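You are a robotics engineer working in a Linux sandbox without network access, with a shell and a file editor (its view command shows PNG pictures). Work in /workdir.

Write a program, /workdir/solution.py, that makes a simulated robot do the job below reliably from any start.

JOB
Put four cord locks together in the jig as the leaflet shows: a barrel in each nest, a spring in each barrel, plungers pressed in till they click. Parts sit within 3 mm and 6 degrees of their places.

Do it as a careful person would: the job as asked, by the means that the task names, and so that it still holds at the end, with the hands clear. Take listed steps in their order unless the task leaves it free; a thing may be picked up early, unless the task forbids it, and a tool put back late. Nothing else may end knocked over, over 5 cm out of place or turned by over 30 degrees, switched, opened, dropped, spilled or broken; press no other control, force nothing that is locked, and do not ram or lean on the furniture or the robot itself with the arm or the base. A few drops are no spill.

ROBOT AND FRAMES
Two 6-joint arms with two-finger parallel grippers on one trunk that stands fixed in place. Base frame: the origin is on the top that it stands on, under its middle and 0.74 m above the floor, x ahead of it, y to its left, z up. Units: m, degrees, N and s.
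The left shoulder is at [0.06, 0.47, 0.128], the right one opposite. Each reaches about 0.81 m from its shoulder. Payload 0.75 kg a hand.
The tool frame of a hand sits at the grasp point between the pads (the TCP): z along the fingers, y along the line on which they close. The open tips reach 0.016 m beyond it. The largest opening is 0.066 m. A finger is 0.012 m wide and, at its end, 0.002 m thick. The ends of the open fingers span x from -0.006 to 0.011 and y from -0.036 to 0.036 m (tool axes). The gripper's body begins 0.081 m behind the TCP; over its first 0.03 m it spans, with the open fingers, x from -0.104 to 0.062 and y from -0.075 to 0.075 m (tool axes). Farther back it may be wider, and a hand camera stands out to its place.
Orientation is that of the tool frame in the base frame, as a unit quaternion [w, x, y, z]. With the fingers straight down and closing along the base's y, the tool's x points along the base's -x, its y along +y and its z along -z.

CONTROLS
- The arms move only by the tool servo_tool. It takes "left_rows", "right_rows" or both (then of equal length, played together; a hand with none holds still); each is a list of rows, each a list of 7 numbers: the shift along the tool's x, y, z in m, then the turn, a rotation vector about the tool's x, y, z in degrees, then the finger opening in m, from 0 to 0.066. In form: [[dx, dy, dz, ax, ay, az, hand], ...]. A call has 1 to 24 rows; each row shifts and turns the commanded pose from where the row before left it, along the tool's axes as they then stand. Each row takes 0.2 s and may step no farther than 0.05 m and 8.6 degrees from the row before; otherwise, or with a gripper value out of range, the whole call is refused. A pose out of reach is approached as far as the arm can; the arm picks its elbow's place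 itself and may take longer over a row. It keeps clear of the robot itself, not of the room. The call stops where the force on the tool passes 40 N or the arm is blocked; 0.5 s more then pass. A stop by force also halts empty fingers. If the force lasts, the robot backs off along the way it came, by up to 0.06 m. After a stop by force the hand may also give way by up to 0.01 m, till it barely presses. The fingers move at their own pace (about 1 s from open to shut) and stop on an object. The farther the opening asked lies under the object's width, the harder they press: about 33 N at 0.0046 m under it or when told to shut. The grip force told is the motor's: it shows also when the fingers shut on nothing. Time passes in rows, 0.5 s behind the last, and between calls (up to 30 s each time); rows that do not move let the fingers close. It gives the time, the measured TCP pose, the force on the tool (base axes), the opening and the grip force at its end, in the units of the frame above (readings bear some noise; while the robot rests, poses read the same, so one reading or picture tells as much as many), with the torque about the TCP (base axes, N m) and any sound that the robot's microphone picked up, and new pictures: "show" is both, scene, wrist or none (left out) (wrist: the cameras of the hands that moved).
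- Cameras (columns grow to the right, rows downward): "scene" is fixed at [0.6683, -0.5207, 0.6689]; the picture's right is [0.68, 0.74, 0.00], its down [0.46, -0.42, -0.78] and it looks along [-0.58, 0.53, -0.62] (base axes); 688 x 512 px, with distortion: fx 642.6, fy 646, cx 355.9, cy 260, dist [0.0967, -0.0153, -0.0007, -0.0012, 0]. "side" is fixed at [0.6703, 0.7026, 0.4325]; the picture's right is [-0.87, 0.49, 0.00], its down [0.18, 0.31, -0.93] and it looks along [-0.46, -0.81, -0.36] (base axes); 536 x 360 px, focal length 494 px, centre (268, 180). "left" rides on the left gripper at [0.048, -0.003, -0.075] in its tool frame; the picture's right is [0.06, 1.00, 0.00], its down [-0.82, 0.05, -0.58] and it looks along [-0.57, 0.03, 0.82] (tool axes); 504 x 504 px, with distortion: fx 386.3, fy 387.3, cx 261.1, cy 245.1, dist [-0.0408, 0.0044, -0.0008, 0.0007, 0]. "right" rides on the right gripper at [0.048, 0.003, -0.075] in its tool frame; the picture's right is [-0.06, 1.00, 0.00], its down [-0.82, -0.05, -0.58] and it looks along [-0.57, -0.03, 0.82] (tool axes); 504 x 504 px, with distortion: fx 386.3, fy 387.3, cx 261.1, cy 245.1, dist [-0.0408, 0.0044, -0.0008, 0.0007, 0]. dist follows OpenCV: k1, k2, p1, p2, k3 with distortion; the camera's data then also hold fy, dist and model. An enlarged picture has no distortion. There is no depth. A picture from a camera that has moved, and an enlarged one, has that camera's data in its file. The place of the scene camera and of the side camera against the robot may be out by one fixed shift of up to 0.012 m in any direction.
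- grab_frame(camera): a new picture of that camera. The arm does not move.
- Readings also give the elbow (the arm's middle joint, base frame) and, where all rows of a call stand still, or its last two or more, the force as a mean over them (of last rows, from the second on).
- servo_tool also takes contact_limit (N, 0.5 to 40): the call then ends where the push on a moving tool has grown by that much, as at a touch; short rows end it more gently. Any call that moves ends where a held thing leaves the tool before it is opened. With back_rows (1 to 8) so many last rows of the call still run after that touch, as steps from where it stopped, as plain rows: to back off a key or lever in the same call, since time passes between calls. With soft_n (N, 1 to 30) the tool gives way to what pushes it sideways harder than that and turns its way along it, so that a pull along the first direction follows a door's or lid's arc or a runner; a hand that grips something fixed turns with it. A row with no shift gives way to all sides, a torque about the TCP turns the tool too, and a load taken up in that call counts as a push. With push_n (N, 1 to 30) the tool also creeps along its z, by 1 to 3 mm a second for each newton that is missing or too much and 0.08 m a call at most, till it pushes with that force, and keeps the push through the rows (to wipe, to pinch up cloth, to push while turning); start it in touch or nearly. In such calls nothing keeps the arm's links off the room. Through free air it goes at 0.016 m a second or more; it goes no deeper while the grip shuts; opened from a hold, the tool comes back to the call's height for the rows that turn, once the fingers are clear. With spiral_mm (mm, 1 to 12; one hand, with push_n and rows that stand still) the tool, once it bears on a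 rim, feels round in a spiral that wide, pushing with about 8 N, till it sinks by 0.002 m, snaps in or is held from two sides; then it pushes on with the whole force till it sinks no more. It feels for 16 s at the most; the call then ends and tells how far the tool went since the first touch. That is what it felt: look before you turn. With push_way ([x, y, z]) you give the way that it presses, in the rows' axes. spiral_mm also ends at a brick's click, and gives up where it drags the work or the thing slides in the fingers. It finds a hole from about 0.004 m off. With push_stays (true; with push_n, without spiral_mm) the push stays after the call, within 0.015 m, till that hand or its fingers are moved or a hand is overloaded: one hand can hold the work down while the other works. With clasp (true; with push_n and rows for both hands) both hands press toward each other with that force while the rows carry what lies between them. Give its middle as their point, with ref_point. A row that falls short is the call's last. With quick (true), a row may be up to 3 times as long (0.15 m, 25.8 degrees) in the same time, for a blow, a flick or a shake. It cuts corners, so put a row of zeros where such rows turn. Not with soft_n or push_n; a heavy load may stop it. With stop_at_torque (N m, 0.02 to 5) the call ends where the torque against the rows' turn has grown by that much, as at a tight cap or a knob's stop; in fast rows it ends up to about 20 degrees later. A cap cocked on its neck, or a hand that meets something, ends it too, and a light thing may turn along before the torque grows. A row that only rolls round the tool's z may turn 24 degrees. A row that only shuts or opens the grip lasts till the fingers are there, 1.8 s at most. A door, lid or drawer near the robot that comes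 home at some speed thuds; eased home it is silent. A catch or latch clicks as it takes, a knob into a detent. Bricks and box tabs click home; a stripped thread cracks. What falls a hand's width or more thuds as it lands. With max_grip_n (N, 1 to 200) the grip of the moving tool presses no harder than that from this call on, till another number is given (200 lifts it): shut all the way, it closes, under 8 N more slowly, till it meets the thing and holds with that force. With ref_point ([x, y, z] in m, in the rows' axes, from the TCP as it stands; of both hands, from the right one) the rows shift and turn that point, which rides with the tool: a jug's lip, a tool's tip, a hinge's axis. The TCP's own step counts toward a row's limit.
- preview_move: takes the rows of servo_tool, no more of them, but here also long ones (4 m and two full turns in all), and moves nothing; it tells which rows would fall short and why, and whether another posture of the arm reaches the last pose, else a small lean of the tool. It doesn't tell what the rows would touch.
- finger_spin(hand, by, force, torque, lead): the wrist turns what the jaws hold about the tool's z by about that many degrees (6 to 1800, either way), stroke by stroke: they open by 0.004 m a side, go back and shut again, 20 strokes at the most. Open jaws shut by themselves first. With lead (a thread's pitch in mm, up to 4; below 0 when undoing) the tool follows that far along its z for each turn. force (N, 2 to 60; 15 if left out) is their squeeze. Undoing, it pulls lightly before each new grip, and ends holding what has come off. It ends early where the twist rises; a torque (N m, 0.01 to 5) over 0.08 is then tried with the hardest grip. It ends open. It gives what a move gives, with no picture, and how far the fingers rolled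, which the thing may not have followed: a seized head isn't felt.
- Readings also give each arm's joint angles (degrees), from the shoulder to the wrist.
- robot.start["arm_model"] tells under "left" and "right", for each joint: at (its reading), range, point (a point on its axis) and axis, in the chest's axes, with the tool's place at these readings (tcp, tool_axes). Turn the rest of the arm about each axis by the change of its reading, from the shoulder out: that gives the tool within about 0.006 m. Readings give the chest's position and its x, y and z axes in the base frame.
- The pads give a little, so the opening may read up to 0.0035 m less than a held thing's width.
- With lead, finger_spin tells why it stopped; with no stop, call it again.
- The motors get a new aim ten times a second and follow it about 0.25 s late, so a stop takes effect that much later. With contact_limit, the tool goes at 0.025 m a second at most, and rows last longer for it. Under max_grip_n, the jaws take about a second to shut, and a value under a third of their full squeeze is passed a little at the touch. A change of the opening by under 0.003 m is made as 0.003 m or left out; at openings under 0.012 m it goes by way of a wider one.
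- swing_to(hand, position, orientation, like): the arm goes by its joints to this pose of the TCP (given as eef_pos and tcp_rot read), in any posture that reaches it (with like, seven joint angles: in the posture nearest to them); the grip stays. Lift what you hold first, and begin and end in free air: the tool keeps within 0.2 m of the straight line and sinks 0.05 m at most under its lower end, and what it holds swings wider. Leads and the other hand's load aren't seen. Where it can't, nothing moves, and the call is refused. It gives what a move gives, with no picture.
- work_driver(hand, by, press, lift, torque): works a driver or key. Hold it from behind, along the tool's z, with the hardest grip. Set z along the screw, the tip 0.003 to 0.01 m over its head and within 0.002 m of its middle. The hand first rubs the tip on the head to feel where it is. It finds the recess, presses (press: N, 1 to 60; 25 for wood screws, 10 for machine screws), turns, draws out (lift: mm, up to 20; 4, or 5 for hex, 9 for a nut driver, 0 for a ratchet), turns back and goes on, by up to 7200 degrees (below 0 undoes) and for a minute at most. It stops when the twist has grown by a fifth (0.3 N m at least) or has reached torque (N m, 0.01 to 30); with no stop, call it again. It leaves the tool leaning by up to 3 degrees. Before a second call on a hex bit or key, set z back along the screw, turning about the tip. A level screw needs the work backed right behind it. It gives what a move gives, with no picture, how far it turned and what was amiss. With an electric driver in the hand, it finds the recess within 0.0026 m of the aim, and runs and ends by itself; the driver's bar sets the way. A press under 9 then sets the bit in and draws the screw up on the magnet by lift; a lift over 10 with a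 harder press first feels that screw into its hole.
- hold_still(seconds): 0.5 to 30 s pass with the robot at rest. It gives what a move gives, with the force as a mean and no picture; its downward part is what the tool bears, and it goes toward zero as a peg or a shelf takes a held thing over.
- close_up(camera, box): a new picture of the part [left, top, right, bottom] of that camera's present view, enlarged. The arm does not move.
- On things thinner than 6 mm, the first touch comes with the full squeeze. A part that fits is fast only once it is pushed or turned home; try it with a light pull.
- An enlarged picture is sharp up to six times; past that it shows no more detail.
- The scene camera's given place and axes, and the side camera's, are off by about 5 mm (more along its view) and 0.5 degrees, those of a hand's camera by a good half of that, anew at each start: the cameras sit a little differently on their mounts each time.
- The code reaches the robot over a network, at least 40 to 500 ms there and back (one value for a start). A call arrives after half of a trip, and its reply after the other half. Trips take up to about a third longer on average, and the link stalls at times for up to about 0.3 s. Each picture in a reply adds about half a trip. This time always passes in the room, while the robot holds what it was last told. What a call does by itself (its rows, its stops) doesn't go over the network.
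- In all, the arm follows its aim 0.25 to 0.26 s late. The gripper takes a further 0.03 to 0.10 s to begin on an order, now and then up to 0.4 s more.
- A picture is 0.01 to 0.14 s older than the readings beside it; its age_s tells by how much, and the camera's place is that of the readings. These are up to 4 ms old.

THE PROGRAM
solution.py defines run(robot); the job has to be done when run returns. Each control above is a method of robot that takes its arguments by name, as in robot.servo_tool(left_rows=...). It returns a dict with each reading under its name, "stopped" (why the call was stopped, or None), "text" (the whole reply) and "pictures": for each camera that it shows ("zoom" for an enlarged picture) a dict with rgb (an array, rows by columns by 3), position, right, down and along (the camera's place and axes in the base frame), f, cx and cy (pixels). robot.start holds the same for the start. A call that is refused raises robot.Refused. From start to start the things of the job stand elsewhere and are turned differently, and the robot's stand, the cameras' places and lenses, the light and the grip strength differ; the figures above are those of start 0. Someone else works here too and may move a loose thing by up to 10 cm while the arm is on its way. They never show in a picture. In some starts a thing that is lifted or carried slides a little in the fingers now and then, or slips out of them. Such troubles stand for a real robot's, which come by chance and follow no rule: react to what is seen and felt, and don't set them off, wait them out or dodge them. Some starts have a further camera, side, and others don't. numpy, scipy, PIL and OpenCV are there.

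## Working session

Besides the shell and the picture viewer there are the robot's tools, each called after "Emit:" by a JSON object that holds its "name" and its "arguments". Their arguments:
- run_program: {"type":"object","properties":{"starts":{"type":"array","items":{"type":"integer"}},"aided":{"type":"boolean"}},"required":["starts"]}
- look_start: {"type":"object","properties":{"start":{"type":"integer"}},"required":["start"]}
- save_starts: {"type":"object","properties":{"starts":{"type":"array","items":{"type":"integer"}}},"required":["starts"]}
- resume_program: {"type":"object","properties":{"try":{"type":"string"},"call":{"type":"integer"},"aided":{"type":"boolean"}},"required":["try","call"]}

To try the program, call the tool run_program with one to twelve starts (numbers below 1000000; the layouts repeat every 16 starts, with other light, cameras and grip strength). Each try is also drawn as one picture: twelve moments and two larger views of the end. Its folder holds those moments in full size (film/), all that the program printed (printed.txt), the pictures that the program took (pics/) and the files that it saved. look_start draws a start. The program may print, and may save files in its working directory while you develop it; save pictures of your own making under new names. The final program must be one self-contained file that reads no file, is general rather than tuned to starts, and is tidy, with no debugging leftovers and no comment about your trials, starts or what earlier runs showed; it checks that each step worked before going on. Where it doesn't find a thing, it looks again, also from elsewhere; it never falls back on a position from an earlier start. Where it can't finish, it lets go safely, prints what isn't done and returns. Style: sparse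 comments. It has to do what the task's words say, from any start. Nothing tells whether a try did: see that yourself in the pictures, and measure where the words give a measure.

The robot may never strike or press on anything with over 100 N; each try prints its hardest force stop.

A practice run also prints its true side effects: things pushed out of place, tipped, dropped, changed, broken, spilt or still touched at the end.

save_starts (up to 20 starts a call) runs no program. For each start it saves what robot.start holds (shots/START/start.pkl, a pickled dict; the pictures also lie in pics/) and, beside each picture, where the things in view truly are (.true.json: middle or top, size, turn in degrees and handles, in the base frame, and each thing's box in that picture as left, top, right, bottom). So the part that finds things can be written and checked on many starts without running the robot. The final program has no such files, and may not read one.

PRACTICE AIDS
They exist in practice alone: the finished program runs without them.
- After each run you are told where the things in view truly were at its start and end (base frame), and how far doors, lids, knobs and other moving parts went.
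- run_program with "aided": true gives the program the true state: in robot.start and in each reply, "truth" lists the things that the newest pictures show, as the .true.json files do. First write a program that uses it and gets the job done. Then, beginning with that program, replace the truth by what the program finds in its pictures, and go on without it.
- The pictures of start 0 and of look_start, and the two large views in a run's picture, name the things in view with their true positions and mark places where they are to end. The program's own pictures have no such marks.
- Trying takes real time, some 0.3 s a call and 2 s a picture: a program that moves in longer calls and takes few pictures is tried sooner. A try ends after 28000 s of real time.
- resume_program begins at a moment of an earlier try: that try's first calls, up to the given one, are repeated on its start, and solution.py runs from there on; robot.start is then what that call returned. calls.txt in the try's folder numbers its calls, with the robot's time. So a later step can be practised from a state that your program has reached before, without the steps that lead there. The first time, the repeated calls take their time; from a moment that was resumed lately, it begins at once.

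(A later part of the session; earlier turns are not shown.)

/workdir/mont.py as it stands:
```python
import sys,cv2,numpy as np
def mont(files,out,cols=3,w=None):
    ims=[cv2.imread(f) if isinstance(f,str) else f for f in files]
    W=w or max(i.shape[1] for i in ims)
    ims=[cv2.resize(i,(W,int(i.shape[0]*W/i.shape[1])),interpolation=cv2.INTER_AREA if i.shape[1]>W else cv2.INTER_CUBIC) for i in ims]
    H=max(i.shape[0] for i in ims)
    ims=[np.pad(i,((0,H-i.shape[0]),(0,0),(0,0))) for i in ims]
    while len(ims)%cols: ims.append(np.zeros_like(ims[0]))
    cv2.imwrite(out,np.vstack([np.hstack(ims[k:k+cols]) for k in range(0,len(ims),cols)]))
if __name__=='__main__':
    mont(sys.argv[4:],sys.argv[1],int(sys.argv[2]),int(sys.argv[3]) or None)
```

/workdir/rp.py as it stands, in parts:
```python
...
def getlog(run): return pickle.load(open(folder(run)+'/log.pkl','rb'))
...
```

```bash
cd /workdir && cat src/f_room.py src/g_parts.py src/h_job.py
```

```text
# ---------------------------------------------------------------- free space

def table_mask(view):
    """The pixels that show the bare green top."""
    red, green, blue = np.moveaxis(cv2.GaussianBlur(view.tone, (0, 0), 1.2), 2, 0)
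    tint = green - (red + blue) / 2
    likely = (tint > 0.08) & (green > red - 0.03) & (green > blue) & (view.blind == 0)
    if likely.mean() < 0.02:
        return likely & False
    return likely & (tint > 0.5 * np.median(tint[likely])) & (green > np.median(green[likely]) - 0.7)


class Room:
    """What the hands keep clear of. Where no bare top has been seen, something tall may stand."""
    CELL, TALL, STEEP, BEHIND = 6 * MM, 0.275, 3.5, 0.095
    LOW, HIGH = np.array([-170, -30, 12, -80, 12, -168]) * DEG, np.array([170, 76, 160, 80, 121, 168]) * DEG
    TRUNK = [(0, 0, 0.048, 0.045), (0, 0, 0.04, 0.1), (0.06, 0.47, 0.1, 0.025), (0.06, -0.47, 0.1, 0.025),
             (0.06, 0.47, 0.06, 0.17), (0.06, -0.47, 0.06, 0.17)]
    # The robot keeps its hand, taken as wide open, off its trunk and out of these balls round the arm's foot.
    BALLS, OPEN_HAND = np.array([(0.042, 0.428, 0.063, 0.074), (0.105, 0.43, 0.06, 0.061)]), hand_points(WIDE)
    MAST = np.array([0, 0, 0.097]), unit(np.array([-0.162, 0, 0.476])), 0.02

    def __init__(self):
        self.cells = np.stack(np.meshgrid(np.arange(-0.3, 0.65, self.CELL), np.arange(-0.6, 0.6, self.CELL), 0,
                                          indexing='ij'), axis=-1)[:, :, 0]
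        self.bare = np.zeros(self.cells.shape[:2], bool)
        self.looks = np.zeros(self.bare.shape)
        for x, y, radius, _ in self.TRUNK:
            self.clear(upright(x, y), 1.5 * radius)

    def shown(self, view, camera, cells):
        """The cells' pixels from a camera pose, and how well (0 to 1) each is seen."""
        points = apply(inv(camera), cells)
        pixels = view.project(points)
        sharp = np.clip((0.6 - norm(points)) / 0.25, 0, 1) * (camera[2, 3] > 0.5 * norm(points))
        return pixels, sharp * (view.sees(pixels, 8) & (points[:, 2] > 0))

    def add(self, view, sure=True):
        pixels, sharp = self.shown(view, view.pose, self.cells.reshape(-1, 3))
        pixels, sharp = pixels.reshape(*self.bare.shape, 2), sharp.reshape(self.bare.shape)
        self.looks += sharp
        if sure:
            self.mark(ndimage.binary_opening((sample(table_mask(view).astype(np.float32), pixels) > 0.9) & (sharp > 0)))

    def clear(self, T, radius):
        self.mark(norm(self.cells[..., :2] - T[:2, 3]) < radius)

    def widen(self, spot):
        """Takes the unseen top near a spot as free one cell farther in."""
        self.mark((self.inside < 1.5 * self.CELL) & (norm(self.cells[..., :2] - spot[:2]) < 0.17))

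    def mark(self, bare):
        self.bare |= bare
        self.inside = self.CELL * (ndimage.distance_transform_edt(~self.bare) - ndimage.distance_transform_edt(self.bare))

    def depth(self, spots):
        """How far inside the unseen part of the top each spot lies; below 0 on bare top."""
        index = np.moveaxis(spots[..., :2] - self.cells[0, 0, :2], -1, 0) / self.CELL
        return ndimage.map_coordinates(self.inside, index, order=1, mode='nearest')

    @staticmethod
    def beside(points, posts):
        """How far each point is from the nearest of some upright cylinders: x, y, radius, height."""
        x, y, z = np.moveaxis(points, -1, 0)
        return np.min([np.maximum(np.hypot(x - a, y - b) - radius, z - height) for a, b, radius, height in posts], axis=0)

    def clearance(self, arm, qs, points, posts):
        """Per set of joints, the room to spare (m) for the given points of the hand and for the joints."""
        qs = np.asarray(qs)
        at = carried(arm.chain.forward(qs), points)
        x, y, z = np.moveaxis(at, -1, 0)
        # Something tall, like the leaflet, leans away from the robot; its sides are upright.
        foot = np.stack([x - np.sign(x - arm.chain.shoulder[0]) * z / self.STEEP, y], axis=-1)
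        gap = np.minimum(z, np.maximum(-np.minimum(self.depth(at), self.depth(foot)), z - self.TALL))
        gap = np.minimum(gap, self.beside(at, self.TRUNK + list(posts)))
        base, axis, radius = self.MAST
        gap = np.minimum(gap, norm(np.cross(at - base, axis)) - radius)
        read = qs - arm.bend(qs)
        spread = carried(arm.chain.forward(read), self.OPEN_HAND) * (1, arm.side, 1)
        own = np.minimum((norm(spread[:, :, None] - self.BALLS[:, :3]) - self.BALLS[:, 3]).min(2),
                         self.beside(spread, self.TRUNK[:2]) + MM) - self.OPEN_HAND[:, 3]
        limits = np.minimum(read - self.LOW, self.HIGH - read).min(1)
        for q in arm.barred:
            limits = np.minimum(limits, np.abs(qs - q).max(1) - 3 * DEG)
        # An upper arm that leans back sweeps the space behind the shoulder, which no camera shows.
        back, heading = np.maximum(11 * DEG - qs[:, 1], 0), -arm.side * qs[:, 0]
        behind = (0.32 * np.sin(back) + 0.02) * np.sin(heading) + 0.03 * np.abs(np.cos(heading))
        return np.minimum.reduce([(gap - points[..., 3]).min(1), own.min(1), np.where(limits < 0, 0.3 * limits, 1),
                                  self.BEHIND - behind])

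    def route(self, arm, goal, points, posts):
        """Corners of a clear path in joint space from where the arm is."""
        start, random = arm.q, np.random.default_rng(0)
        ends = self.clearance(arm, [start, goal], points, posts)

        def cost(corners):
            legs = [np.linspace(a, b, int(np.abs((b - a) / arm.PACE).max() * 2.5) + 2)
                    for a, b in zip([start, *corners], corners)]
            qs = np.concatenate(legs)
            tips = arm.chain.forward(qs)[:, :3, 3]
            wanted = np.minimum.reduce([np.full(len(qs), 12 * MM), ends[0] + 0.15 * norm(tips - tips[0]),
                                        ends[1] + 0.15 * norm(tips - tips[-1])])
            room = self.clearance(arm, qs, points, posts)
            short = (wanted - room).max()
            return len(qs) / 100 + max(short, 0) / MM, short, room.min()

        best = [goal]
        score, short, least = cost(best)
        for attempt in range(400):
            if short < 0.5 * MM and (attempt == 0 or attempt > 40):
                break
            corners = best[:-1] if attempt % 2 and len(best) > 1 else \
                [start + share * (goal - start) for share in np.sort(random.uniform(0, 1, 2))]
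            stray = random.normal(size=(2, 6)) * (10, 10, 12, 3, 10, 25) * DEG * random.choice((0.2, 0.5, 1, 2))
            corners = [*(corners + stray), goal]
            trial = cost(corners)
            if trial[0] < score:
                best, (score, short, least) = corners, trial
        if least < min(ends[0], 0) - 2 * MM:
            raise Trouble('no clear way for the %s arm' % arm.name)
        return best


# ---------------------------------------------------------------- loose parts

def disc(diameter):
    return cv2.getStructuringElement(cv2.MORPH_ELLIPSE, (int(diameter) | 1,) * 2)


def dip(image, length):
    """How much darker each pixel is than what lies to both sides of it, in two directions at least."""
    half, dips = int(length / 2), []
    for angle in np.arange(6) * np.pi / 6:
        x, y = round(half * np.cos(angle)), round(half * np.sin(angle))
        line = cv2.line(np.zeros((2 * half + 1,) * 2, np.uint8), (half - x, half - y), (half + x, half + y), 1)
        dips.append(cv2.morphologyEx(image, cv2.MORPH_BLACKHAT, line | line[::-1, ::-1]))
    return np.sort(dips, axis=0)[-2]


def spot_parts(view, table, cell=1.5):
    """Dark or orange patches of the parts' widths in the picture as seen from straight above."""
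    steps = np.arange(-330, 330, cell) * MM
    cells = np.stack(np.meshgrid(view.pose[0, 3] + steps, view.pose[1, 3] + steps, 0.012, indexing='ij'), -1)[:, :, 0]
    points = apply(inv(view.pose), cells.reshape(-1, 3))
    pixels = view.project(points)
    seen = view.sees(pixels) & (points[:, 2] > 0) & (norm(points) < min(0.46, 2.2 * view.pose[2, 3]))
    seen = seen.reshape(cells.shape[:2])
    red, green, blue = np.moveaxis(sample(view.tone, pixels.reshape(*seen.shape, 2)), 2, 0)
    light = np.where(seen, green, 0).astype(np.float32)
    narrow, wide = (dip(light, size / cell) * seen for size in (24, 50))
    orange = np.clip(np.minimum(red - green, red - blue - 0.15), 0, 0.4) * seen
    bare = sample(table.astype(np.float32), pixels.reshape(*seen.shape, 2)) * seen
    on_top = cv2.blur(bare, (35, 35)) > 0.25 * cv2.blur(seen.astype(np.float32), (35, 35))
    for kind, image, blur, least in ((PLUNGER, orange, 6, 0.12), (BARREL, wide, 8, 0.22), (SPRING, narrow, 4, 0.13)):
        image = cv2.GaussianBlur(image, (0, 0), blur / cell)
        peaks = (image == cv2.dilate(image, disc(3.5 * blur / cell))) & (image > least) & seen & on_top
        for spot in cells[peaks][np.argsort(-image[peaks])]:
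            yield kind, spot


def silhouette(view, shape, T):
    mask = np.zeros(view.blind.shape, np.uint8)
    if T[2, 3] > 0.03:
        cv2.fillConvexPoly(mask, cv2.convexHull(np.int32(view.project(apply(T, shape.vertices)) + 0.5)), 1)
    return mask


def stands_out(view, table, kind, T):
    """How far the picture shows the part's colour inside its outline and something else, best the top, around it."""
    body, size = silhouette(view, kind.shape, T), view.f[0] * MM / max(T[2, 3], 0.05)
    inside = (cv2.erode(body, disc(2 * size + 2)) > 0) & (view.blind == 0)
    around = (cv2.dilate(body, disc(9 * size + 4)) > cv2.dilate(body, disc(3 * size + 2))) & (view.blind == 0)
    if inside.sum() < 20 or around.sum() < 20:
        return 0
    red, green, blue = np.moveaxis(view.tone, 2, 0)
    if kind is PLUNGER:
        alike = red - green > min(np.median((red - green)[around]) + 0.1, 0.12)
    else:
        alike = (green < (np.percentile(green[around], 60) + np.percentile(green[inside], 35)) / 2) & (red - green < 0.15)
    return alike[inside].mean() - alike[around].mean() + 0.4 * (table[around].mean() - table[inside].mean())


class Part:
    """A loose part, from how far it was seen and how surely."""

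    def __init__(self, kind, T, distance, score=0):
        self.kind, self.T, self.distance, self.score, self.sightings = kind, T, distance, score, 1
        self.middle, self.standing = apply(T, kind.middle), T[2, 2] > 0.9

    def post(self):
        corners = apply(self.T, self.kind.shape.vertices)
        return (*self.middle[:2], norm(corners[:, :2] - self.middle[:2]).max(), corners[:, 2].max())


def fit_part(view, kind, spot, floor, rests):
    """The best fit of a part that rests near a spot in one of the given ways."""
    fits = []
    for rest in rests:
        level = abs(rest[2, 2]) > 0.5
        yaws = [0] if kind.round and level else np.arange(0, 180 if level or kind.round else 360, 20) * DEG
        height = floor + apply(rest, kind.middle)[2]
        eye = view.pose[:3, 3]
        x, y, _ = eye + (spot - eye) * (height - eye[2]) / (spot[2] - eye[2])
        group, spread = [(kind.shape, rest)], spread_of((12, 12, 2.5), (1, 1, 15) if level else (3, 3, 15))
        best = search(view, group, [inv(view.pose) @ upright(x, y, floor, yaw) for yaw in yaws], spread,
                      radius=min(int(view.f[0] * 0.45 * kind.height / norm(spot - eye)), 40))
        if best is None:
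            continue
        rivals = [best]
        if level and not kind.round:
            seen = view.pose @ best.T
            across = upright(*seen[:2, 3], floor, yaw_of(seen) + np.pi / 2)
            rivals.append(Fit(view, group, inv(view.pose) @ across, spread))
        for fit in rivals:
            fit.T = fit.T @ rest
        fits += rivals
    return max(fits, key=lambda fit: fit.evidence() + 0.4 * ((view.pose @ fit.T)[2, 2] > 0.9), default=None)


def find_parts(view, jig, taken, known, thorough):
    """The loose parts in a picture, but for what lies within the mask. A thorough search includes fallen ones."""
    table, taken, parts = table_mask(view), taken.copy(), []

    spots = list(spot_parts(view, table)) + [(part.kind, part.middle) for part in known]
    for kind, spot in sorted(spots, key=lambda entry: (PLUNGER, BARREL, SPRING).index(entry[0])):
        ahead = apply(inv(view.pose), [spot])
        pixel = np.round(view.project(ahead)).astype(int)
        floor = PLATE * (np.abs(apply(inv(jig), spot)[:2]) < PLATE_HALF).all()
        if ahead[0, 2] < 0.05 or norm(ahead[0]) > 0.47 or not view.sees(pixel)[0] or taken[pixel[0, 1], pixel[0, 0]] \
                or (floor and not thorough):
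            continue
        fit = fit_part(view, kind, spot, floor, kind.rests if thorough else kind.rests[:1])
        if thorough and fit and fit.support > 0.42:
            fit = fit_part(view, kind, apply(view.pose @ fit.T, kind.middle), floor, kind.rests)
        if not fit or fit.support < 0.42:
            continue
        score = fit.support + stands_out(view, table, kind, fit.T) + 0.3 * np.clip(fit.evidence() - 2.5, 0, 1) - kind.bar
        part = Part(kind, view.pose @ fit.T, norm(fit.T[:3, 3]), score)
        shown = view.sees(view.project(apply(fit.T, kind.shape.vertices)), 8).mean()
        if score > 0 and (shown > 0.7 if part.standing else shown == 1 and part.distance < 0.38):
            parts.append(part)
            taken |= cv2.dilate(silhouette(view, kind.shape, fit.T), disc(5))
    return parts


# ---------------------------------------------------------------- the bench

def spot_jig(view):
    """A first guess at the jig's pose in the camera: four blue patches in a row at the nests' pitch."""
    red, green, blue = np.moveaxis(view.tone, 2, 0)
    mask = ((blue - red > 0.3) & (blue - green > 0.12) & (view.blind == 0)).astype(np.uint8)
    count, _, stats, _ = cv2.connectedComponentsWithStats(cv2.morphologyEx(mask, cv2.MORPH_CLOSE, np.ones((3, 3))))
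    boxes = stats[1:][stats[1:, 4] > 80]
    if len(boxes) < 4:
        return
    spots = view.on_plane(boxes[:, :2] + boxes[:, 2:4] / 2, PLATE + NEST_DEPTH / 2)
    for a, b in itertools.combinations(spots, 2):
        scale = 3 * PITCH / norm(b - a)
        if 0.8 < scale < 1.25 and all(norm(spots - (a + (b - a) * k / 3)).min() < 10 * MM for k in (1, 2)):
            T = inv(view.pose) @ upright(*(a + b)[:2] / 2, PLATE, np.arctan2(*(b - a)[1::-1]))
            yield pose(T[:3, 3] * scale, T[:3, :3])


class Bench:
    """What is known of the jig and the parts, and how to find out more."""

    def __init__(self, robot):
        self.robot, self.calibration, self.room = robot, Calibration(), Room()
        self.arms = [Arm(robot, name, self.calibration) for name in ('left', 'right')]
        self.jig_known = False
        self.parts = []
        self.filled = [[] for _ in NESTS]
        self.view, self.random = None, np.random.default_rng(0)

    # ------------------------------------------------------------ getting about

    def posts(self, skip=None):
        posts = []
        for number, nest in enumerate(NESTS if self.jig_known else []):
            x, y = (self.calibration.jig() @ nest)[:2, 3]
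            posts += [(x, y, 0.04, PLATE), (x, y, 0.021, PLATE + NEST_DEPTH)]
            if number != skip:
                posts += [(x, y, 0.015, PLATE + kind.seat + kind.height) for kind in self.filled[number]]
        return posts + [part.post() for part in self.parts if part is not skip]

    def points(self, arm):
        points = hand_points(max(arm.opening, arm.grip))
        if arm.load:
            points = np.r_[points, np.c_[apply(arm.hold, arm.load.corners[:, :3]), arm.load.corners[:, 3]]]
        return points

    def go(self, arm, q):
        for _ in range(4):
            try:
                return arm.travel(self.room.route(arm, q, self.points(arm), self.posts()))
            except Barred:
                if np.abs(arm.barred[-1] - q).max() < 3 * DEG:
                    break
        raise Trouble('the %s arm cannot get there' % arm.name)

    def park(self, arm):
        self.go(arm, arm.joints(pose((0.36, 0.44 * arm.side, 0.32), DOWN)))
        arm.parked = True

    def wake(self, arm):
        """Straight up from the first pose, and to the side."""
        toward = arm.tool()[:3, 3] - arm.chain.shoulder
        q = arm.joints(pose(np.r_[arm.chain.shoulder[:2] + unit(toward[:2]) * np.clip(norm(toward[:2]), 0.33, 0.4), 0.32],
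                            arm.tool()[:3, :3]))
        arm.swing(q)
        self.park(arm)

    def look_at(self, arm, aim, distance, yaws, row=-0.3):
        """Looks from the best clear pose that shows a point above the fingers, from about this distance."""
        yaw, tilt, far = np.array(list(itertools.product(yaws, np.array([0, -15, 15, 30, 45]) * DEG, (1, 1.2, 1.5, 2)))).T
        spots = apply(arm.mount, unit(np.array([0, row, 1])) * distance * far[:, None])
        turns = about('z', yaw) @ DOWN @ about('y', -tilt)
        qs = arm.joints(np.array([pose(aim - R @ spot, R) for R, spot in zip(turns, spots)]))
        room = self.room.clearance(arm, qs, self.points(arm), self.posts())
        cost = np.abs(tilt) / (15 * DEG) + 8 * far + np.abs((qs - arm.q) / arm.PACE).max(1) / 15 \
            + np.maximum(20 * MM - room, 0) / (5 * MM) + 100 * (room < 3 * MM)
        if room[cost.argmin()] < 3 * MM:
            return self.explore(arm, aim[:2], 0.1)
        self.go(arm, qs[cost.argmin()])
        return self.look(arm)

    def look(self, arm):
        self.view = arm.look()
        return self.view

    def in_hand(self, arm):
        return [(arm.load.shape, inv(arm.mount) @ arm.hold)] if arm.load else []

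    def explore(self, arm, centre, width, heights=(0.2, 0.32)):
        """Looks from the clear spot that shows most of what has been seen least around the centre."""
        dx, dy, spin = self.random.uniform(-0.5, 0.5, 3) * (0.08, 0.08, 45)
        poses = np.array([pose((x + dx, arm.side * y + dy, z), about('z', (yaw + spin) * DEG) @ DOWN @ about('y', tilt * DEG))
                          for x in np.arange(-0.04, 0.4, 0.08) for y in np.arange(0.02, 0.4, 0.08) for z in heights
                          for yaw in range(0, 360, 45) for tilt in (0, 20)])
        qs = arm.joints(poses)
        clear = self.room.clearance(arm, qs, self.points(arm), self.posts()) > 15 * MM
        if not clear.any():
            raise Trouble('no clear place to look from')
        cells = self.room.cells[::4, ::4].reshape(-1, 3)
        worth = np.exp(-(norm(cells[:, :2] - centre) / width) ** 4) * 0.3 ** self.room.looks[::4, ::4].ravel() \
            * np.where(self.room.depth(cells) < 0.03, 1, 0.3)
        view = self.view or self.look(arm)
        gains = [self.room.shown(view, T @ arm.mount, cells)[1] @ worth / (60 + np.abs((q - arm.q) / arm.PACE).max())
                 for T, q in zip(poses[clear], qs[clear])]
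        self.go(arm, qs[clear][np.argmax(gains)])
        return self.look(arm)

    # ------------------------------------------------------------ the jig

    def jig_group(self):
        return [(NEST, nest) for nest in NESTS] + [(kind.shape, shifted(nest, UP * kind.seat))
                                                   for nest, kinds in zip(NESTS, self.filled)
                                                   for kind in kinds if kind is not SPRING]

    def see_jig(self, arm, view):
        """Fits the jig in a picture and refines the calibration by it."""
        calibration, group, spread, others = self.calibration, self.jig_group(), spread_of(10, 3), self.in_hand(arm)

        def expected(state):
            return inv(arm.tool(state) @ arm.mount) @ calibration.jig(state)

        def in_sight(T):
            return view.sees(view.project(apply(T, [nest[:3, 3] for nest in NESTS]))).sum()

        fit = search(view, group, [expected(calibration.state)], spread, others, 30) if arm.sightings > 2 else None
        if not fit or fit.support < 0.72:
            seeds = [expected(state) for state in calibration.guesses(30)] if self.jig_known else []
            # Until the arm is known, a part of the row could be taken for another.
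            if not arm.sightings:
                seeds = [T for T in seeds + list(spot_jig(view)) if in_sight(T) == 4]
            fit = search(view, group, seeds, spread, others, radius=40, keep=6)
        if not fit or fit.support < (0.55 if arm.sightings > 2 else 0.68) or fit.count < 90 or lean_of(view.pose @ fit.T) > 15 * DEG \
                or (not arm.sightings and in_sight(fit.T) < 4):
            return None
        seen = view.pose @ fit.T
        if not self.jig_known:
            calibration.state[-3:], self.jig_known = (*seen[:2, 3], yaw_of(seen)), True
        elif seen[:3, 0] @ calibration.jig()[:3, 0] < 0:
            fit = Fit(view, group, fit.T @ upright(0, 0, 0, np.pi), spread, reaches=(2,))
        noise = 2 * fit.cov + np.diag(spread_of(0.5, 0.2) ** 2)
        if not calibration.update(lambda state: twist(inv(expected(state)) @ fit.T), noise):
            return None
        arm.sightings += 1
        view.pose = arm.tool() @ arm.mount
        return fit

    def calibrate(self, arm):
        """Finds the jig from high up, then looks at it from closer by and from several sides."""
        def learn(view):
            self.room.add(view, sure=self.see_jig(arm, view) or arm.sightings > 3)

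        for attempt in range(8):
            jig = self.calibration.jig()
            if not self.jig_known:
                learn(self.explore(arm, (0.15, 0), 0.1 + 0.04 * attempt, heights=(0.32,)))
            elif not arm.sightings:
                learn(self.look_at(arm, jig[:3, 3], 0.34, yaw_of(jig) + (25 * attempt + np.array([90, 270])) * DEG))
        if not arm.sightings:
            raise Trouble('the jig was not found')
        for nest, along in itertools.product(NESTS, (-0.02, 0.02)):
            self.room.clear(self.calibration.jig() @ nest @ upright(along, 0), 0.045)
        for distance, along, turned in ((0.26, 0, 0), (0.19, 0.03, 35), (0.17, -0.03, -30)):
            jig = self.calibration.jig()
            across = yaw_of(jig) + (turned + np.array([90, 270])) * DEG
            if turned:
                learn(self.explore(arm, jig[:2, 3], 0.2))
            learn(self.look_at(arm, apply(jig, (along, 0, 0)), distance, across))
        if arm.sightings < 3:
            raise Trouble('the %s camera does not see the jig well' % arm.name)
        self.room.looks[:] = 0

    # ------------------------------------------------------------ the parts

    def see_parts(self, arm, view, thorough=False):
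        """Brings the list of loose parts and the map up to date by a picture."""
        self.room.add(view)
        jig = inv(view.pose) @ self.calibration.jig()
        taken = np.zeros_like(view.blind)
        for shape, T in [(shape, jig @ place) for shape, place in self.jig_group()] + self.in_hand(arm):
            taken |= silhouette(view, shape, T)
        found = find_parts(view, self.calibration.jig(), cv2.dilate(taken, disc(7)), self.parts, thorough)
        table = table_mask(view)
        for old in list(self.parts):
            T = inv(view.pose) @ old.T
            if 0.05 < T[2, 3] < old.distance + 0.1 and view.sees(view.project(apply(T, old.kind.shape.vertices))).all() \
                    and table[silhouette(view, old.kind.shape, T) > 0].mean() > 0.9 \
                    and stands_out(view, table, old.kind, T) < 0.25:
                self.parts.remove(old)
        for part in found:
            same = [old for old in self.parts
                    if norm(old.middle[:2] - part.middle[:2]) < 0.9 * (old.kind.head[1] + part.kind.head[1]) + 2 * MM]
            for old in same:
                if old.kind is part.kind:
                    old.sightings = part.sightings = old.sightings + 1
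            if all(part.distance < old.distance + 0.04 if part.kind is old.kind else part.score > old.score for old in same):
                self.parts = [old for old in self.parts if old not in same] + [part]
                self.room.clear(pose(part.middle), 0.026)
        return found

    def survey(self, arm, centre, width, thorough=False):
        view = self.explore(arm, centre, width)
        self.see_jig(arm, view)
        self.see_parts(arm, view, thorough)
```

```bash
cd /workdir && cat tmp/nt.sh; for s in 18 20 3 6 7 10 12 13 15 30; do echo "== $s"; grep -n "TROUBLE\|lost\|set down" runs/016_start$s/notes.txt | cut -c1-120 | head -30; done
```

```text
#!/bin/bash
# compact notes
for r in "$@"; do echo "== $r"; grep -v -e lower -e '^   load' runs/$r/notes.txt | sed -E 's/ +/ /g; s/([0-9]\.[0-9])[0-9]+/\1/g' | grep -v '^grip' | cut -c1-110 | uniq -c | sed -E 's/^ +1 //' | tr '\n' ';' ; echo; done
== 18
== 20
2:TROUBLE the barrel is not where it was seen
56:set down barrel [252. 240.   0.] 0.0
== 3
== 6
261:TROUBLE the plunger did not go in
290:TROUBLE the jig is not seen
292:TROUBLE the jig is not seen
294:TROUBLE the jig is not seen
295:set down plunger [252. 144.   0.] 0.0
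343:TROUBLE the jig is not seen
== 7
182:TROUBLE the grip missed the spring
184:TROUBLE the spring is not where it was seen
== 10
145:TROUBLE the grip missed the spring
147:TROUBLE the spring is not where it was seen
== 12
25:TROUBLE the barrel is not where it was seen
== 13
165:TROUBLE the grip missed the spring
167:TROUBLE the spring is not where it was seen
== 15
== 30
261:TROUBLE the plunger is not where it was seen
```

```bash
cd /workdir && grep -v "lower" runs/016_start6/notes.txt | cut -c1-150; sed -n 235,292p runs/016_start6/notes.txt | cut -c1-120
```

```text
fill barrel 3 [6.57 4.61 3.59 4.46]
grip barrel right 0.0202 0.021 16.0339 [-0.62  0.09  0.12 -0.21  0.   -0.08]
   load 0.8793 0.8793 [ 0.32  0.07  0.22 -0.16  0.01  0.36]
insert barrel right 3 0.0987 15.5369 59.7898
   seated barrel 0.8823 155 [-0.3  -0.39  0.01 -0.71  0.43 -0.12]
fill barrel 2 [0.75 0.7  2.26]
grip barrel right 0.023 0.024 0.1457 [ 0.9  -0.34 -0.26  0.15  0.24 -0.07]
   load 0.8892 0.8892 [ 0.08 -0.03  0.74  0.57  0.18 -0.12]
insert barrel right 2 0.849 0.3235 59.7155
   seated barrel 0.8311 168 [ 0.01  0.45  0.11 -0.02 -0.14 -0.2 ]
fill barrel 1 [0.43 1.95]
grip barrel right 0.023 0.024 0.1205 [-0.   -0.19 -0.51 -0.15  0.11  0.02]
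   load 0.8839 0.8839 [ 0.26  0.04  0.68 -0.29 -0.01  0.06]
insert barrel right 1 0.9824 0.9401 76.6028
   seated barrel 0.8187 175 [-0.2  -0.05 -0.05 -0.05  0.27 -0.15]
fill barrel 0 [1.91]
grip barrel right 0.023 0.024 16.0107 [ 1.37 -0.22  0.13  0.08  0.43 -0.14]
   load 0.88 0.88 [-0.2  -0.03 -0.09  0.22  0.6  -0.05]
insert barrel right 0 0.1054 16.2335 94.7347
   seated barrel 0.8882 178 [-0.31  0.42  0.47  0.13  0.56  0.08]
fill spring 3 [3.6  3.6  1.13 3.92]
grip spring left 0.0112 0.0126 8.2655 [ 0.67  0.32 -1.    0.11  0.28 -0.07]
   load 0.5439 0.6703 [-0.03  0.24 -1.89 -0.12  0.23  0.  ]
insert spring left 3 22.4404 8.3381 97.437
   seated spring 0.0873 44 [ 0.3  -0.1   0.03  0.03  0.07 -0.  ]
   seated spring 0.1219 34 [-0.31 -0.02  0.06  0.01 -0.08  0.  ]
   seated spring 0.1274 26 [ 0.19 -0.27  0.03  0.07  0.05 -0.  ]
fill spring 2 [1.41 2.72 1.34]
grip spring right 0.0112 0.0126 8.1136 [ 0.5  -0.2  -0.16  0.04  0.06 -0.31]
   load 0.5607 0.7287 [ 0.    0.24 -0.86  0.32 -1.73 -0.  ]
insert spring right 2 22.6943 6.0502 62.1701
   seated spring 0.6728 44 [ 0.07 -0.03 -0.16  0.05  0.04 -0.  ]
fill spring 1 [0.41 2.18]
grip spring right 0.0112 0.0126 0.2095 [-1.2  -0.69 -0.59 -0.11 -0.1  -0.14]
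   load 0.7032 0.7032 [ 0.06 -0.22  1.3   0.09 -0.21  0.  ]
insert spring right 1 23.7242 0.325 76.1152
   seated spring 0.6767 44 [-0.    0.06 -0.06 -0.02 -0.04 -0.  ]
fill spring 0 [2.05]
grip spring right 0.0112 0.0126 15.9234 [-0.53 -0.48 -0.83  0.08  0.06 -0.52]
   load 0.5146 0.7542 [ 0.03  0.41 -1.75  0.15  3.52  0.  ]
   load 0.6625 0.6625 [ 0.    0.13 -0.   -0.01 -0.22  0.  ]
insert spring right 0 26.1249 19.8508 98.8856
   seated spring 0.7868 42 [-0.21 -0.07 -0.29  0.1  -0.01 -0.01]
fill plunger 0 [9.73 3.74 8.36 3.47]
grip plunger left 0.0166 0.018 16.6309 [-0.75 -0.25  0.26  0.14 -0.11 -0.7 ]
   load 0.6665 0.6665 [-0.23 -0.06 -1.26 -0.24 -0.24  0.09]
insert plunger left 0 21.0984 14.9767 64.2277
pressed 1
   seated plunger 0.6617 155 [ 0.26 -0.13  0.29 -0.21 -0.18 -0.29]
fill plunger 1 [5.57 0.4  3.55]
grip plunger left 0.0194 0.021 0.4534 [ 0.24 -0.35 -1.26  0.2  -0.26 -0.37]
   load 0.6118 0.6118 [-0.52 -0.12  0.34  0.21  0.11 -0.42]
insert plunger left 1 20.4474 0.1423 65.5073
pressed 1
   seated plunger 0.6895 148 [ 0.24 -0.39  0.26 -0.72 -0.24  0.49]
fill plunger 2 [5.12 2.89]
grip plunger left 0.0166 0.018 7.986 [-0.78  0.78  0.4  -0.37  0.02 -0.07]
   load 0.7528 0.7528 [-0.36 -0.09 -0.19 -0.22  0.21  0.17]
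insert plunger left 2 30.5271 7.6032 72.6169
TROUBLE the plunger did not go in
   load 0.4352 0.7152 [ 0.06  0.02 -0.94 -0.   -6.04  0.28]
   load 0.8075 0.8075 [0.02 0.03 1.76 0.02 0.55 0.09]
insert plunger left 2 21.6722 13.0656 67.8985
pressed 1
   seated plunger 0.75 127 [ 0.35 -0.07  0.45  0.06 -0.59 -0.04]
fill plunger 3 [5.05]
grip plunger left 0.0194 0.021 24.4295 [ 0.66 -0.52 -0.24 -0.15 -0.08 -0.65]
   load 0.6639 0.6639 [-0.59  0.01  0.15  0.15  0.03 -0.32]
TROUBLE the jig is not seen
   load 0.6721 0.6721 [-0.07  0.04  0.06  0.07  0.03 -0.15]
TROUBLE the jig is not seen
   load 0.6855 0.6855 [-0.04 -0.    0.03 -0.03  0.02 -0.05]
TROUBLE the jig is not seen
set down plunger [252. 144.   0.] 0.0
   load 0.556 0.6324 [-1.07 -0.    1.79  0.31 -1.63 -0.35]
fill plunger 3 [0.12]
grip plunger left 0.0194 0.021 0.4998 [-0.95 -1.02 -1.06  0.23 -0.06 -0.09]
   load 0.6574 0.6574 [ 0.07 -0.15  0.83  0.53  0.42 -0.54]
insert plunger left 3 20.8554 0.7677 96.3348
pressed 0
   seated plunger 0.2999 150 [ 0.3  -0.13  0.02  0.18  0.08 -0.29]
   seated plunger 0.2049 135 [ 0.03 -0.02  0.01  0.03  0.1  -0.11]
TROUBLE the jig is not seen
   seated plunger 0.2657 150 [ 0.19 -0.15  0.28  0.04  0.15  0.12]
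   seated plunger 0.2191 134 [ 0.42 -0.18 -0.05  0.17  0.22  0.01]
   lower 10.3 7.9 [ 0.04 -0.74] 0.3988 [ 1.2 -4.1 13.7]
   lower 10.3 10.9 [-0.25  0.26] 0.2715 [ 0.4  1.7 12.4]
   lower 10.2 13.8 [-0.36  0.75] 0.1402 [ 0.8 -8.  18. ]
   lower 9.2 15.8 [-0.07  0.55] 0.1404 [  3.3 -13.9  22.2]
pressed 1
   seated plunger 0.6895 148 [ 0.24 -0.39  0.26 -0.72 -0.24  0.49]
fill plunger 2 [5.12 2.89]
   lower 29.3 0.1 [-0.89  0.88] 0.2766 [-1.1 -1.1  5.4]
   lower 25.2 0.0 [-0.58 -0.92] 0.2478 [-0.4 -2.9  5.9]
   lower 22.0 0.8 [ 0.94 -0.18] 0.3779 [-1.3 -2.3  5.8]
   lower 18.3 1.1 [ 0.14 -0.42] 0.1614 [-1.3 -2.4  7.8]
   lower 13.4 0.2 [0.14 0.27] 0.2845 [-0.3 -3.7  6.5]
   lower 9.0 0.0 [ 0.18 -1.29] 0.239 [ 1.3 -3.   6.2]
   lower 5.7 0.7 [ 0.4  -0.27] 0.2338 [-0.5 -3.1  6.9]
   lower 0.4 0.0 [-0.46  0.76] 0.2688 [-1.6  2.3  3.3]
grip plunger left 0.0166 0.018 7.986 [-0.78  0.78  0.4  -0.37  0.02 -0.07]
   load 0.7528 0.7528 [-0.36 -0.09 -0.19 -0.22  0.21  0.17]
   lower 18.6 0.0 [-1.13  0.31] 0.1177 [ 0.5 -5.2  5.3]
   lower 14.9 0.0 [-0.75  0.69] 0.2946 [-1.5  6.1  0.5]
   lower 12.4 0.0 [-0.54  1.08] 0.488 [0.  9.  1.2]
   lower 10.5 0.0 [ 0.76 -2.02] 0.5393 [ 0.6 -1.4  6.3]
   lower 9.5 1.5 [ 0.66 -1.73] 0.6354 [  1.6 -14.4  13.2]
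   lower 9.5 4.0 [ 0.45 -1.23] 0.4234 [ 0.7 -4.6 10.1]
   lower 9.4 6.4 [ 0.25 -0.43] 0.2633 [-0.2 -0.4  9.5]
   lower 9.0 8.5 [0.34 0.17] 0.1783 [ 1.  -7.5 13.1]
insert plunger left 2 30.5271 7.6032 72.6169
TROUBLE the plunger did not go in
   load 0.4352 0.7152 [ 0.06  0.02 -0.94 -0.   -6.04  0.28]
   load 0.8075 0.8075 [0.02 0.03 1.76 0.02 0.55 0.09]
   lower 16.6 0.0 [0.26 1.61] 0.3926 [ 0.4 -4.7  6.6]
   lower 13.1 0.0 [0.46 0.29] 0.3553 [-0.6  0.9  2.9]
   lower 11.4 0.0 [ 0.77 -1.01] 0.2314 [ 1.5 -5.2  5.2]
   lower 7.8 0.0 [ 0.18 -0.44] 0.1428 [ 1.  -0.9  3.9]
   lower 6.4 1.1 [-0.42  0.05] 0.1431 [ 1.  -3.2  4.9]
   lower 3.7 0.9 [-0.22 -0.76] 0.1436 [ 1.1 -4.5  4.9]
   lower 0.2 0.0 [-0.62  0.61] 0.2689 [ 0.9 -5.5  5.6]
insert plunger left 2 21.6722 13.0656 67.8985
   lower 11.5 1.8 [0.08 0.91] 0.1478 [-1.5  7.3  8.2]
   lower 11.3 4.6 [0.28 0.61] 0.1037 [-1.  -1.4 14.2]
   lower 11.3 7.6 [0.28 0.11] 0.1557 [-1.7  4.9 14.5]
   lower 10.2 9.5 [0.37 0.01] 0.1995 [ 0.  -6.2 20.9]
pressed 1
   seated plunger 0.75 127 [ 0.35 -0.07  0.45  0.06 -0.59 -0.04]
fill plunger 3 [5.05]
   lower 30.5 0.9 [ 1.18 -2.41] 0.5609 [2.9 1.  6.7]
   lower 25.8 0.2 [-0.66 -0.17] 0.2633 [2.4 0.6 6.5]
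   lower 22.4 0.8 [ 0.33 -0.39] 0.2356 [2.8 0.7 6.7]
   lower 16.7 0.0 [-0.15  1.06] 0.4436 [2.  0.  7.1]
   lower 13.0 0.3 [-0.13  0.73] 0.218 [2.7 0.7 7. ]
   lower 9.1 0.4 [-0.38  0.09] 0.6691 [ 2.8 -0.6  6.8]
   lower 5.2 0.5 [0.44 0.41] 0.6079 [ 1.4 -0.3  6.6]
   lower 1.4 0.7 [ 0.65 -0.74] 0.7656 [ 2.4 -0.7  7.7]
   lower -1.0 0.0 [-0.26 -0.31] 0.783 [1.5 0.1 5.4]
grip plunger left 0.0194 0.021 24.4295 [ 0.66 -0.52 -0.24 -0.15 -0.08 -0.65]
   load 0.6639 0.6639 [-0.59  0.01  0.15  0.15  0.03 -0.32]
TROUBLE the jig is not seen
   load 0.6721 0.6721 [-0.07  0.04  0.06  0.07  0.03 -0.15]
TROUBLE the jig is not seen
```

View /workdir/runs/016_start6/film.png

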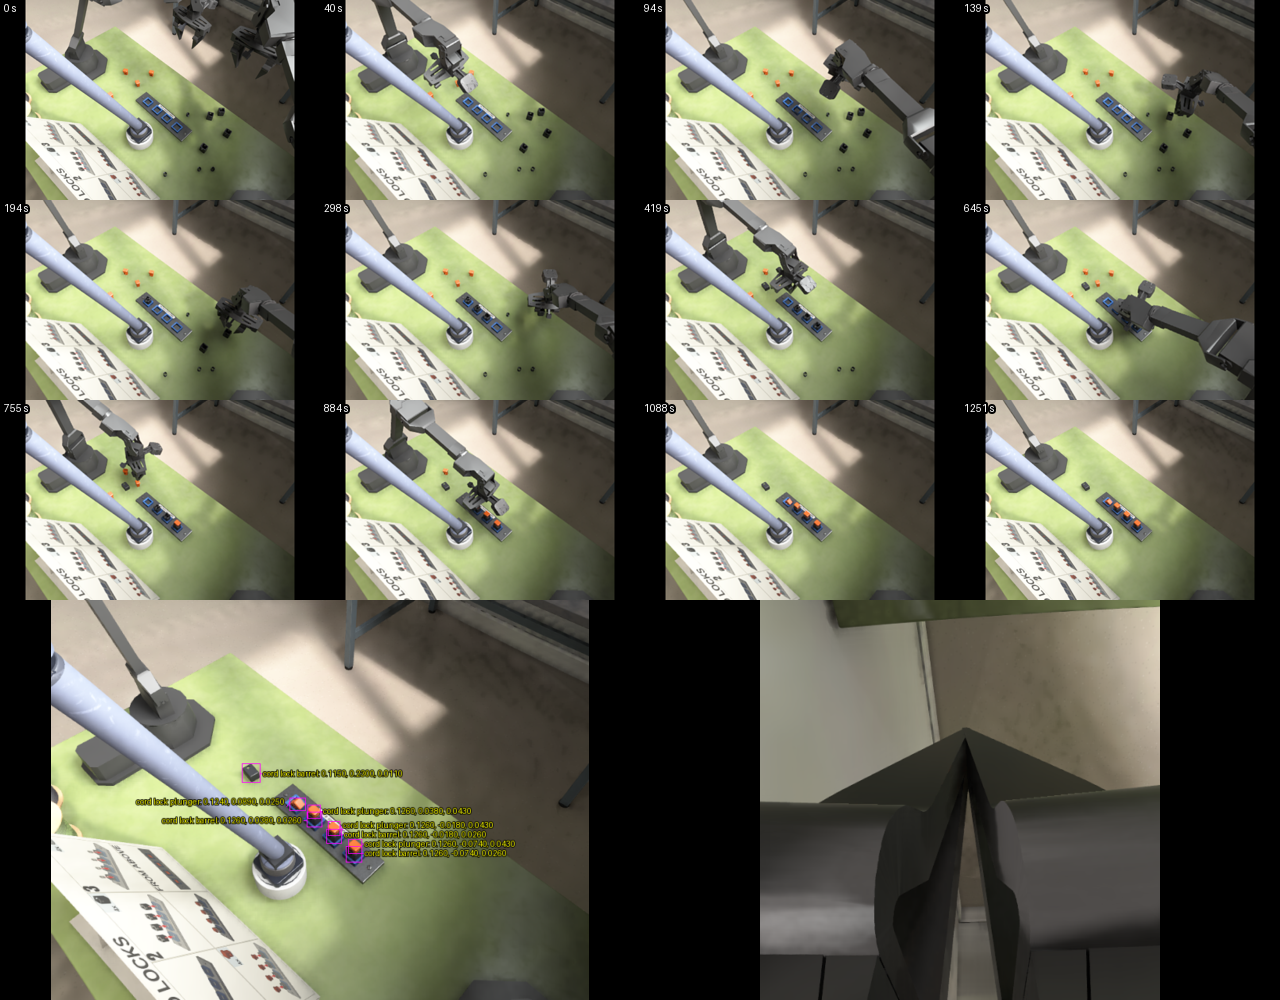

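```bash
cd /workdir && cat tmp/calls.py tmp/sp.py; grep -n "" runs/016_start6/calls.txt | awk '{print}' | sed -n 1,3p; awk '{ if ($0 ~ /(39[0-9]|40[0-9]|41[0-9]|42[0-9])\.[0-9]+ s/) print }' runs/016_start6/calls.txt | cut -c1-100 | head -60
```

```text
from rp import *
import sys
log=getlog(sys.argv[1])
for n in range(int(sys.argv[2]),int(sys.argv[3])+1):
    nm,k,r=log[n]
    if isinstance(r,str): print(n,nm,'refused',r); continue
    hand='left' if 'left_rows' in k or k.get('hand')=='left' or k.get('camera')=='left' else 'right'
    if hand+'_eef_pos' not in r: print(n,nm,hand); continue
    print(n,nm,hand,len(k.get(hand+'_rows',[])),'t',r.get('time_s'),np.array(r[hand+'_eef_pos'])*1000,np.array(r[hand+'_joint angles']),np.array(r[hand+'_ft_force']),r.get(hand+'_opening'),r.get('stopped') or '')
from rp import *
import sys
log=getlog(sys.argv[1]); prev=None
for n in range(int(sys.argv[2]),int(sys.argv[3])):
    nm,k,r=log[n]
    if isinstance(r,str): continue
    s=[(np.array(t['centre'])*1000,t.get('tilt')) for t in things(r) if 'spring' in t['name'] and abs(t['centre'][0]-0.125)<0.02]
    print(n,nm,np.array(r.get('left_eef_pos',[0]))*1000,r.get('left_opening'),s)
1:1 1.3 s swing_to
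2:2 1.7 s preview_move
3:3 6.2 s servo_tool
252 390.3 s servo_tool
253 391.6 s servo_tool
254 392.8 s servo_tool
255 394.1 s servo_tool
256 395.3 s servo_tool
257 396.5 s servo_tool
258 397.7 s servo_tool
259 399.0 s servo_tool
260 400.2 s servo_tool
261 406.2 s servo_tool
262 407.6 s servo_tool
263 407.9 s preview_move
264 410.4 s servo_tool
265 410.7 s preview_move
266 413.2 s servo_tool
267 413.5 s grab_frame
268 414.6 s preview_move
269 419.1 s servo_tool
270 419.4 s grab_frame
271 420.5 s preview_move
272 424.0 s servo_tool
273 424.3 s grab_frame
274 426.1 s preview_move
275 428.5 s servo_tool
276 428.9 s grab_frame
```

```bash
cd /workdir && ./py tmp/calls.py 016_start6 246 270; grep -n -B14 "insert spring left 3" runs/016_start6/notes.txt | cut -c1-100; ./py tmp/pics.py 016_start6:250,251,267,270,273,276 2>&1 | tail -3; cat tmp/pics.py
```

```text
246 preview_move left
247 servo_tool left 20 t 383.8 [121.3  87.2  83.8] [ 84.8   9.6   0.  106.5  -8.6  61.6  90.5] [-0.7 -5.2  0.1] 0.0112 
248 grab_frame left
249 preview_move left
250 servo_tool left 5 t 387.7 [123.   87.8  76.5] [ 84.6  10.5   0.  106.9  -8.8  60.9  91. ] [ 0.8 -6.8  0.7] 0.0112 
251 servo_tool left 2 t 389.0 [121.4  88.1  73.1] [ 84.8  10.8   0.  107.2  -8.8  60.6  91.2] [ 0.6 -3.1  5.8] 0.0112 
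252 servo_tool left 2 t 390.3 [121.3  89.1  70.3] [ 84.8  10.9   0.  107.5  -8.8  60.2  91.2] [-0.2 -3.5  6.2] 0.0112 
253 servo_tool left 2 t 391.6 [122.   88.7  68.1] [ 84.8  11.2   0.  107.7  -9.   59.6  91.2] [-0.1 -3.5  5.5] 0.0112 
254 servo_tool left 2 t 392.8 [122.   88.8  66.3] [ 84.8  11.3   0.  108.   -9.1  59.2  91.2] [-0.4 -2.9  5.2] 0.0112 
255 servo_tool left 2 t 394.1 [123.4  88.5  64.5] [ 84.6  11.5   0.  108.   -9.1  59.   91.1] [ 0.1 -2.1  5.9] 0.0112 
256 servo_tool left 2 t 395.3 [123.3  89.   61.6] [ 84.6  11.9   0.  108.   -9.1  58.9  91.1] [-0.2  1.6  2.2] 0.0112 
257 servo_tool left 2 t 396.5 [122.1  88.4  59.3] [ 84.9  12.3   0.  108.1  -9.3  58.6  91.6] [ 0.5 -2.1  4.8] 0.0112 
258 servo_tool left 2 t 397.7 [121.9  87.4  57.9] [ 84.9  12.3   0.  108.4  -9.3  57.8  91.7] [ 0.8 -4.4  6.5] 0.0112 
259 servo_tool left 2 t 399.0 [121.5  88.6  55.5] [ 84.9  12.4   0.  108.7  -9.3  57.5  92. ] [ 0.3 -0.9  3.4] 0.0112 
260 servo_tool left 2 t 400.2 [121.6  88.8  55.3] [ 84.8  12.4   0.  108.8  -9.2  57.5  92. ] [ 0.5 -0.9 -2.4] 0.0112 
261 servo_tool left 2 t 406.2 [121.7  89.   55.6] [ 84.7  12.3   0.  108.8  -9.   57.5  91.9] [ 0.  -1.  -1.6] 0.0155 
262 servo_tool left 2 t 407.6 [121.9  94.7  57.5] [ 84.8  11.9   0.  109.   -9.4  59.   91.7] [-1.2  6.2 10.5] 0.0 
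263 preview_move left
264 servo_tool left 8 t 410.4 [123.1  88.2  82.6] [ 84.6  10.1   0.  106.2  -8.7  62.4  90.4] [ 1.9 -8.   1.7] 0.0 
265 preview_move left
266 servo_tool left 8 t 413.2 [145.4  88.6  87.3] [ 77.2  10.6   0.  104.    0.5  64.2  78.7] [-1.8  2.2 -2.2] 0.0 
267 grab_frame left
268 preview_move left
269 servo_tool left 18 t 419.1 [121.8  67.6 109. ] [81.2 11.8  0.  97.8  0.3 69.  -7. ] [-0.4  0.3 -0.1] 0.0 
270 grab_frame left
97-   lower 2.8 0.0 [-0.68  1.21] 0.4855 [-3.  11.5  1.8]
98-   lower 1.9 1.9 [-0.2  -3.18] 0.7712 [ 0.9 -5.2  4.3]
99-   lower -0.8 0.0 [-0.21 -0.9 ] 0.4652 [ 1.7 -8.4  4.8]
100-grip spring left 0.0112 0.0126 8.2655 [ 0.67  0.32 -1.    0.11  0.28 -0.07]
101-   load 0.5439 0.6703 [-0.03  0.24 -1.89 -0.12  0.23  0.  ]
102-   lower 16.5 0.0 [-0.68 -0.35] 0.1908 [ 0.6 -3.1  5.8]
103-   lower 13.7 0.0 [-0.79  0.63] 0.2665 [-0.2 -3.5  6.2]
104-   lower 11.5 0.3 [-0.07  0.21] 0.1261 [-0.1 -3.5  5.5]
105-   lower 9.7 1.0 [-0.07  0.3 ] 0.1285 [-0.4 -2.9  5.2]
106-   lower 7.9 0.0 [ 1.32 -0.01] 0.1289 [ 0.1 -2.1  5.9]
107-   lower 5.0 0.0 [1.22 0.47] 0.248 [-0.2  1.6  2.2]
108-   lower 2.8 0.2 [ 0.07 -0.16] 0.4329 [ 0.5 -2.1  4.8]
109-   lower 1.3 1.3 [-0.13 -1.17] 0.3282 [ 0.8 -4.4  6.5]
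110-   lower -1.1 0.2 [-0.53  0.01] 0.2077 [ 0.3 -0.9  3.4]
111:insert spring left 3 22.4404 8.3381 97.437
    im=list(unpack(log[int(n)][2])['pictures'].values())[0]['rgb'][...,::-1]; im=cv2.resize((255*(im/255.)**0.8).astype(np.uint8),(400,400)); cv2.putText(im,run[4:]+':'+n,(5,15),0,0.5,(0,255,255)); ims.append(im)
       ~~~~~~~~~~~~~~~~~~~~~~~~~~~~~~~~~~~~~~~~~~~~~~~~~^^^
IndexError: list index out of range
from rp import *
import sys
ims=[]
for key in sys.argv[1:]:
    run,ns=key.split(':'); log=getlog(run)
    for n in ns.split(','):
        im=list(unpack(log[int(n)][2])['pictures'].values())[0]['rgb'][...,::-1]; im=cv2.resize((255*(im/255.)**0.8).astype(np.uint8),(400,400)); cv2.putText(im,run[4:]+':'+n,(5,15),0,0.5,(0,255,255)); ims.append(im)
w=min(4,len(ims)); ims+=[ims[0]*0]*(-len(ims)%w)
cv2.imwrite('tmp/o.png',np.vstack([np.hstack(ims[i:i+w]) for i in range(0,len(ims),w)]))
```

```bash
cd /workdir && ./py tmp/pics.py 016_start6:248,267,270,273 2>&1 | tail -3; cat > tmp/tx.py <<'E'
from rp import *
import sys
log=getlog(sys.argv[1])
for n in range(int(sys.argv[2]),int(sys.argv[3])+1):
    nm,k,r=log[n]
    print(n,nm,k if len(str(k))<300 else '', r if isinstance(r,str) else r['text'][:700])
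E
./py tmp/tx.py 016_start6 260 262
```

```text
260 servo_tool {'left_rows': [[-0.0018, -0.0039, -0.0084, 1.4, -0.21, -0.09, 0.0], [-0.0, -0.0, -0.0, -0.0, -0.0, 0.0, 0.0]]} time_s: 400.2
left_eef_pos: [0.1216, 0.0888, 0.0553]
left_tcp_rot: [0.069, -0.02, 0.997, -0.01]
left_ft_force: [0.5, -0.9, -2.4]
left_wrist_torque: [0.0, -0.08, -0.01]
left_opening: 0.0112
left_gripper_force: 31.1
left_joint angles: [84.8, 12.4, 0.0, 108.8, -9.2, 57.5, 92.0]
left_elbow: [0.071, 0.348, 0.4081]
right_eef_pos: [0.3581, -0.4407, 0.3197]
right_tcp_rot: [0.007, 0.011, 1.0, 0.01]
right_ft_force: [0.6, 0.6, 0.8]
right_wrist_torque: [-0.01, 0.0, 0.06]
right_opening: 0.036
right_gripper_force: 0.2
right_joint angles: [4.9, -9.6, 0.0, 83.0, 1.1, 105.7, 6.4]
right_elbow: [0.069, -0.4691, 0.434]
left joints allow a turn about the tool's z of: [260.0, -80.0]
chest position: [-0.0002, -0.0
261 servo_tool {'left_rows': [[0.0, -0.0, -0.0, 0.0, 0.0, -0.0, 0.0246], [0.0, -0.0, -0.0, 0.0, 0.0, -0.0, 0.0246]]} time_s: 406.2
left_eef_pos: [0.1217, 0.089, 0.0556]
left_tcp_rot: [0.067, -0.022, 0.997, -0.01]
left_ft_force: [0.0, -1.0, -1.6]
left_mean force: [-0.38, -0.12, -0.93]
left_wrist_torque: [0.0, -0.03, 0.01]
left_opening: 0.0155
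left_gripper_force: 0.1
left_joint angles: [84.7, 12.3, 0.0, 108.8, -9.0, 57.5, 91.9]
left_elbow: [0.071, 0.348, 0.4081]
right_eef_pos: [0.358, -0.4407, 0.3198]
right_tcp_rot: [0.008, 0.011, 1.0, 0.01]
right_ft_force: [1.4, 0.5, 0.0]
right_mean force: [0.99, 0.03, 0.18]
right_wrist_torque: [0.02, -0.07, 0.01]
right_opening: 0.036
right_gripper_force: 0.1
right_joint angles: [4.9, -9.6, 0.0, 83.0, 1.1, 105.7, 6.4]
right_elbow: [0.069, -0.4691, 0.434]
left joints allow a
262 servo_tool {'left_rows': [[0.0, -0.0, -0.0, 0.0, 0.0, -0.0, 0.0], [0.0, -0.0, -0.0, 0.0, 0.0, -0.0, 0.0]]} time_s: 407.6
left_eef_pos: [0.1219, 0.0947, 0.0575]
left_tcp_rot: [0.071, -0.018, 0.997, 0.0]
left_ft_force: [-1.2, 6.2, 10.5]
left_mean force: [-1.42, 6.35, 8.96]
left_wrist_torque: [0.7, 0.19, 0.0]
left_opening: 0.0
left_gripper_force: 26.7
left_joint angles: [84.8, 11.9, 0.0, 109.0, -9.4, 59.0, 91.7]
left_elbow: [0.0711, 0.35, 0.409]
right_eef_pos: [0.358, -0.4407, 0.3198]
right_tcp_rot: [0.008, 0.011, 1.0, 0.01]
right_ft_force: [1.1, 0.1, 0.4]
right_mean force: [1.11, 0.19, 0.42]
right_wrist_torque: [-0.01, 0.06, -0.02]
right_opening: 0.036
right_gripper_force: 0.0
right_joint angles: [4.9, -9.6, 0.0, 83.0, 1.1, 105.7, 6.4]
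right_elbow: [0.069, -0.4691, 0.434]
left joints allow a turn a
```

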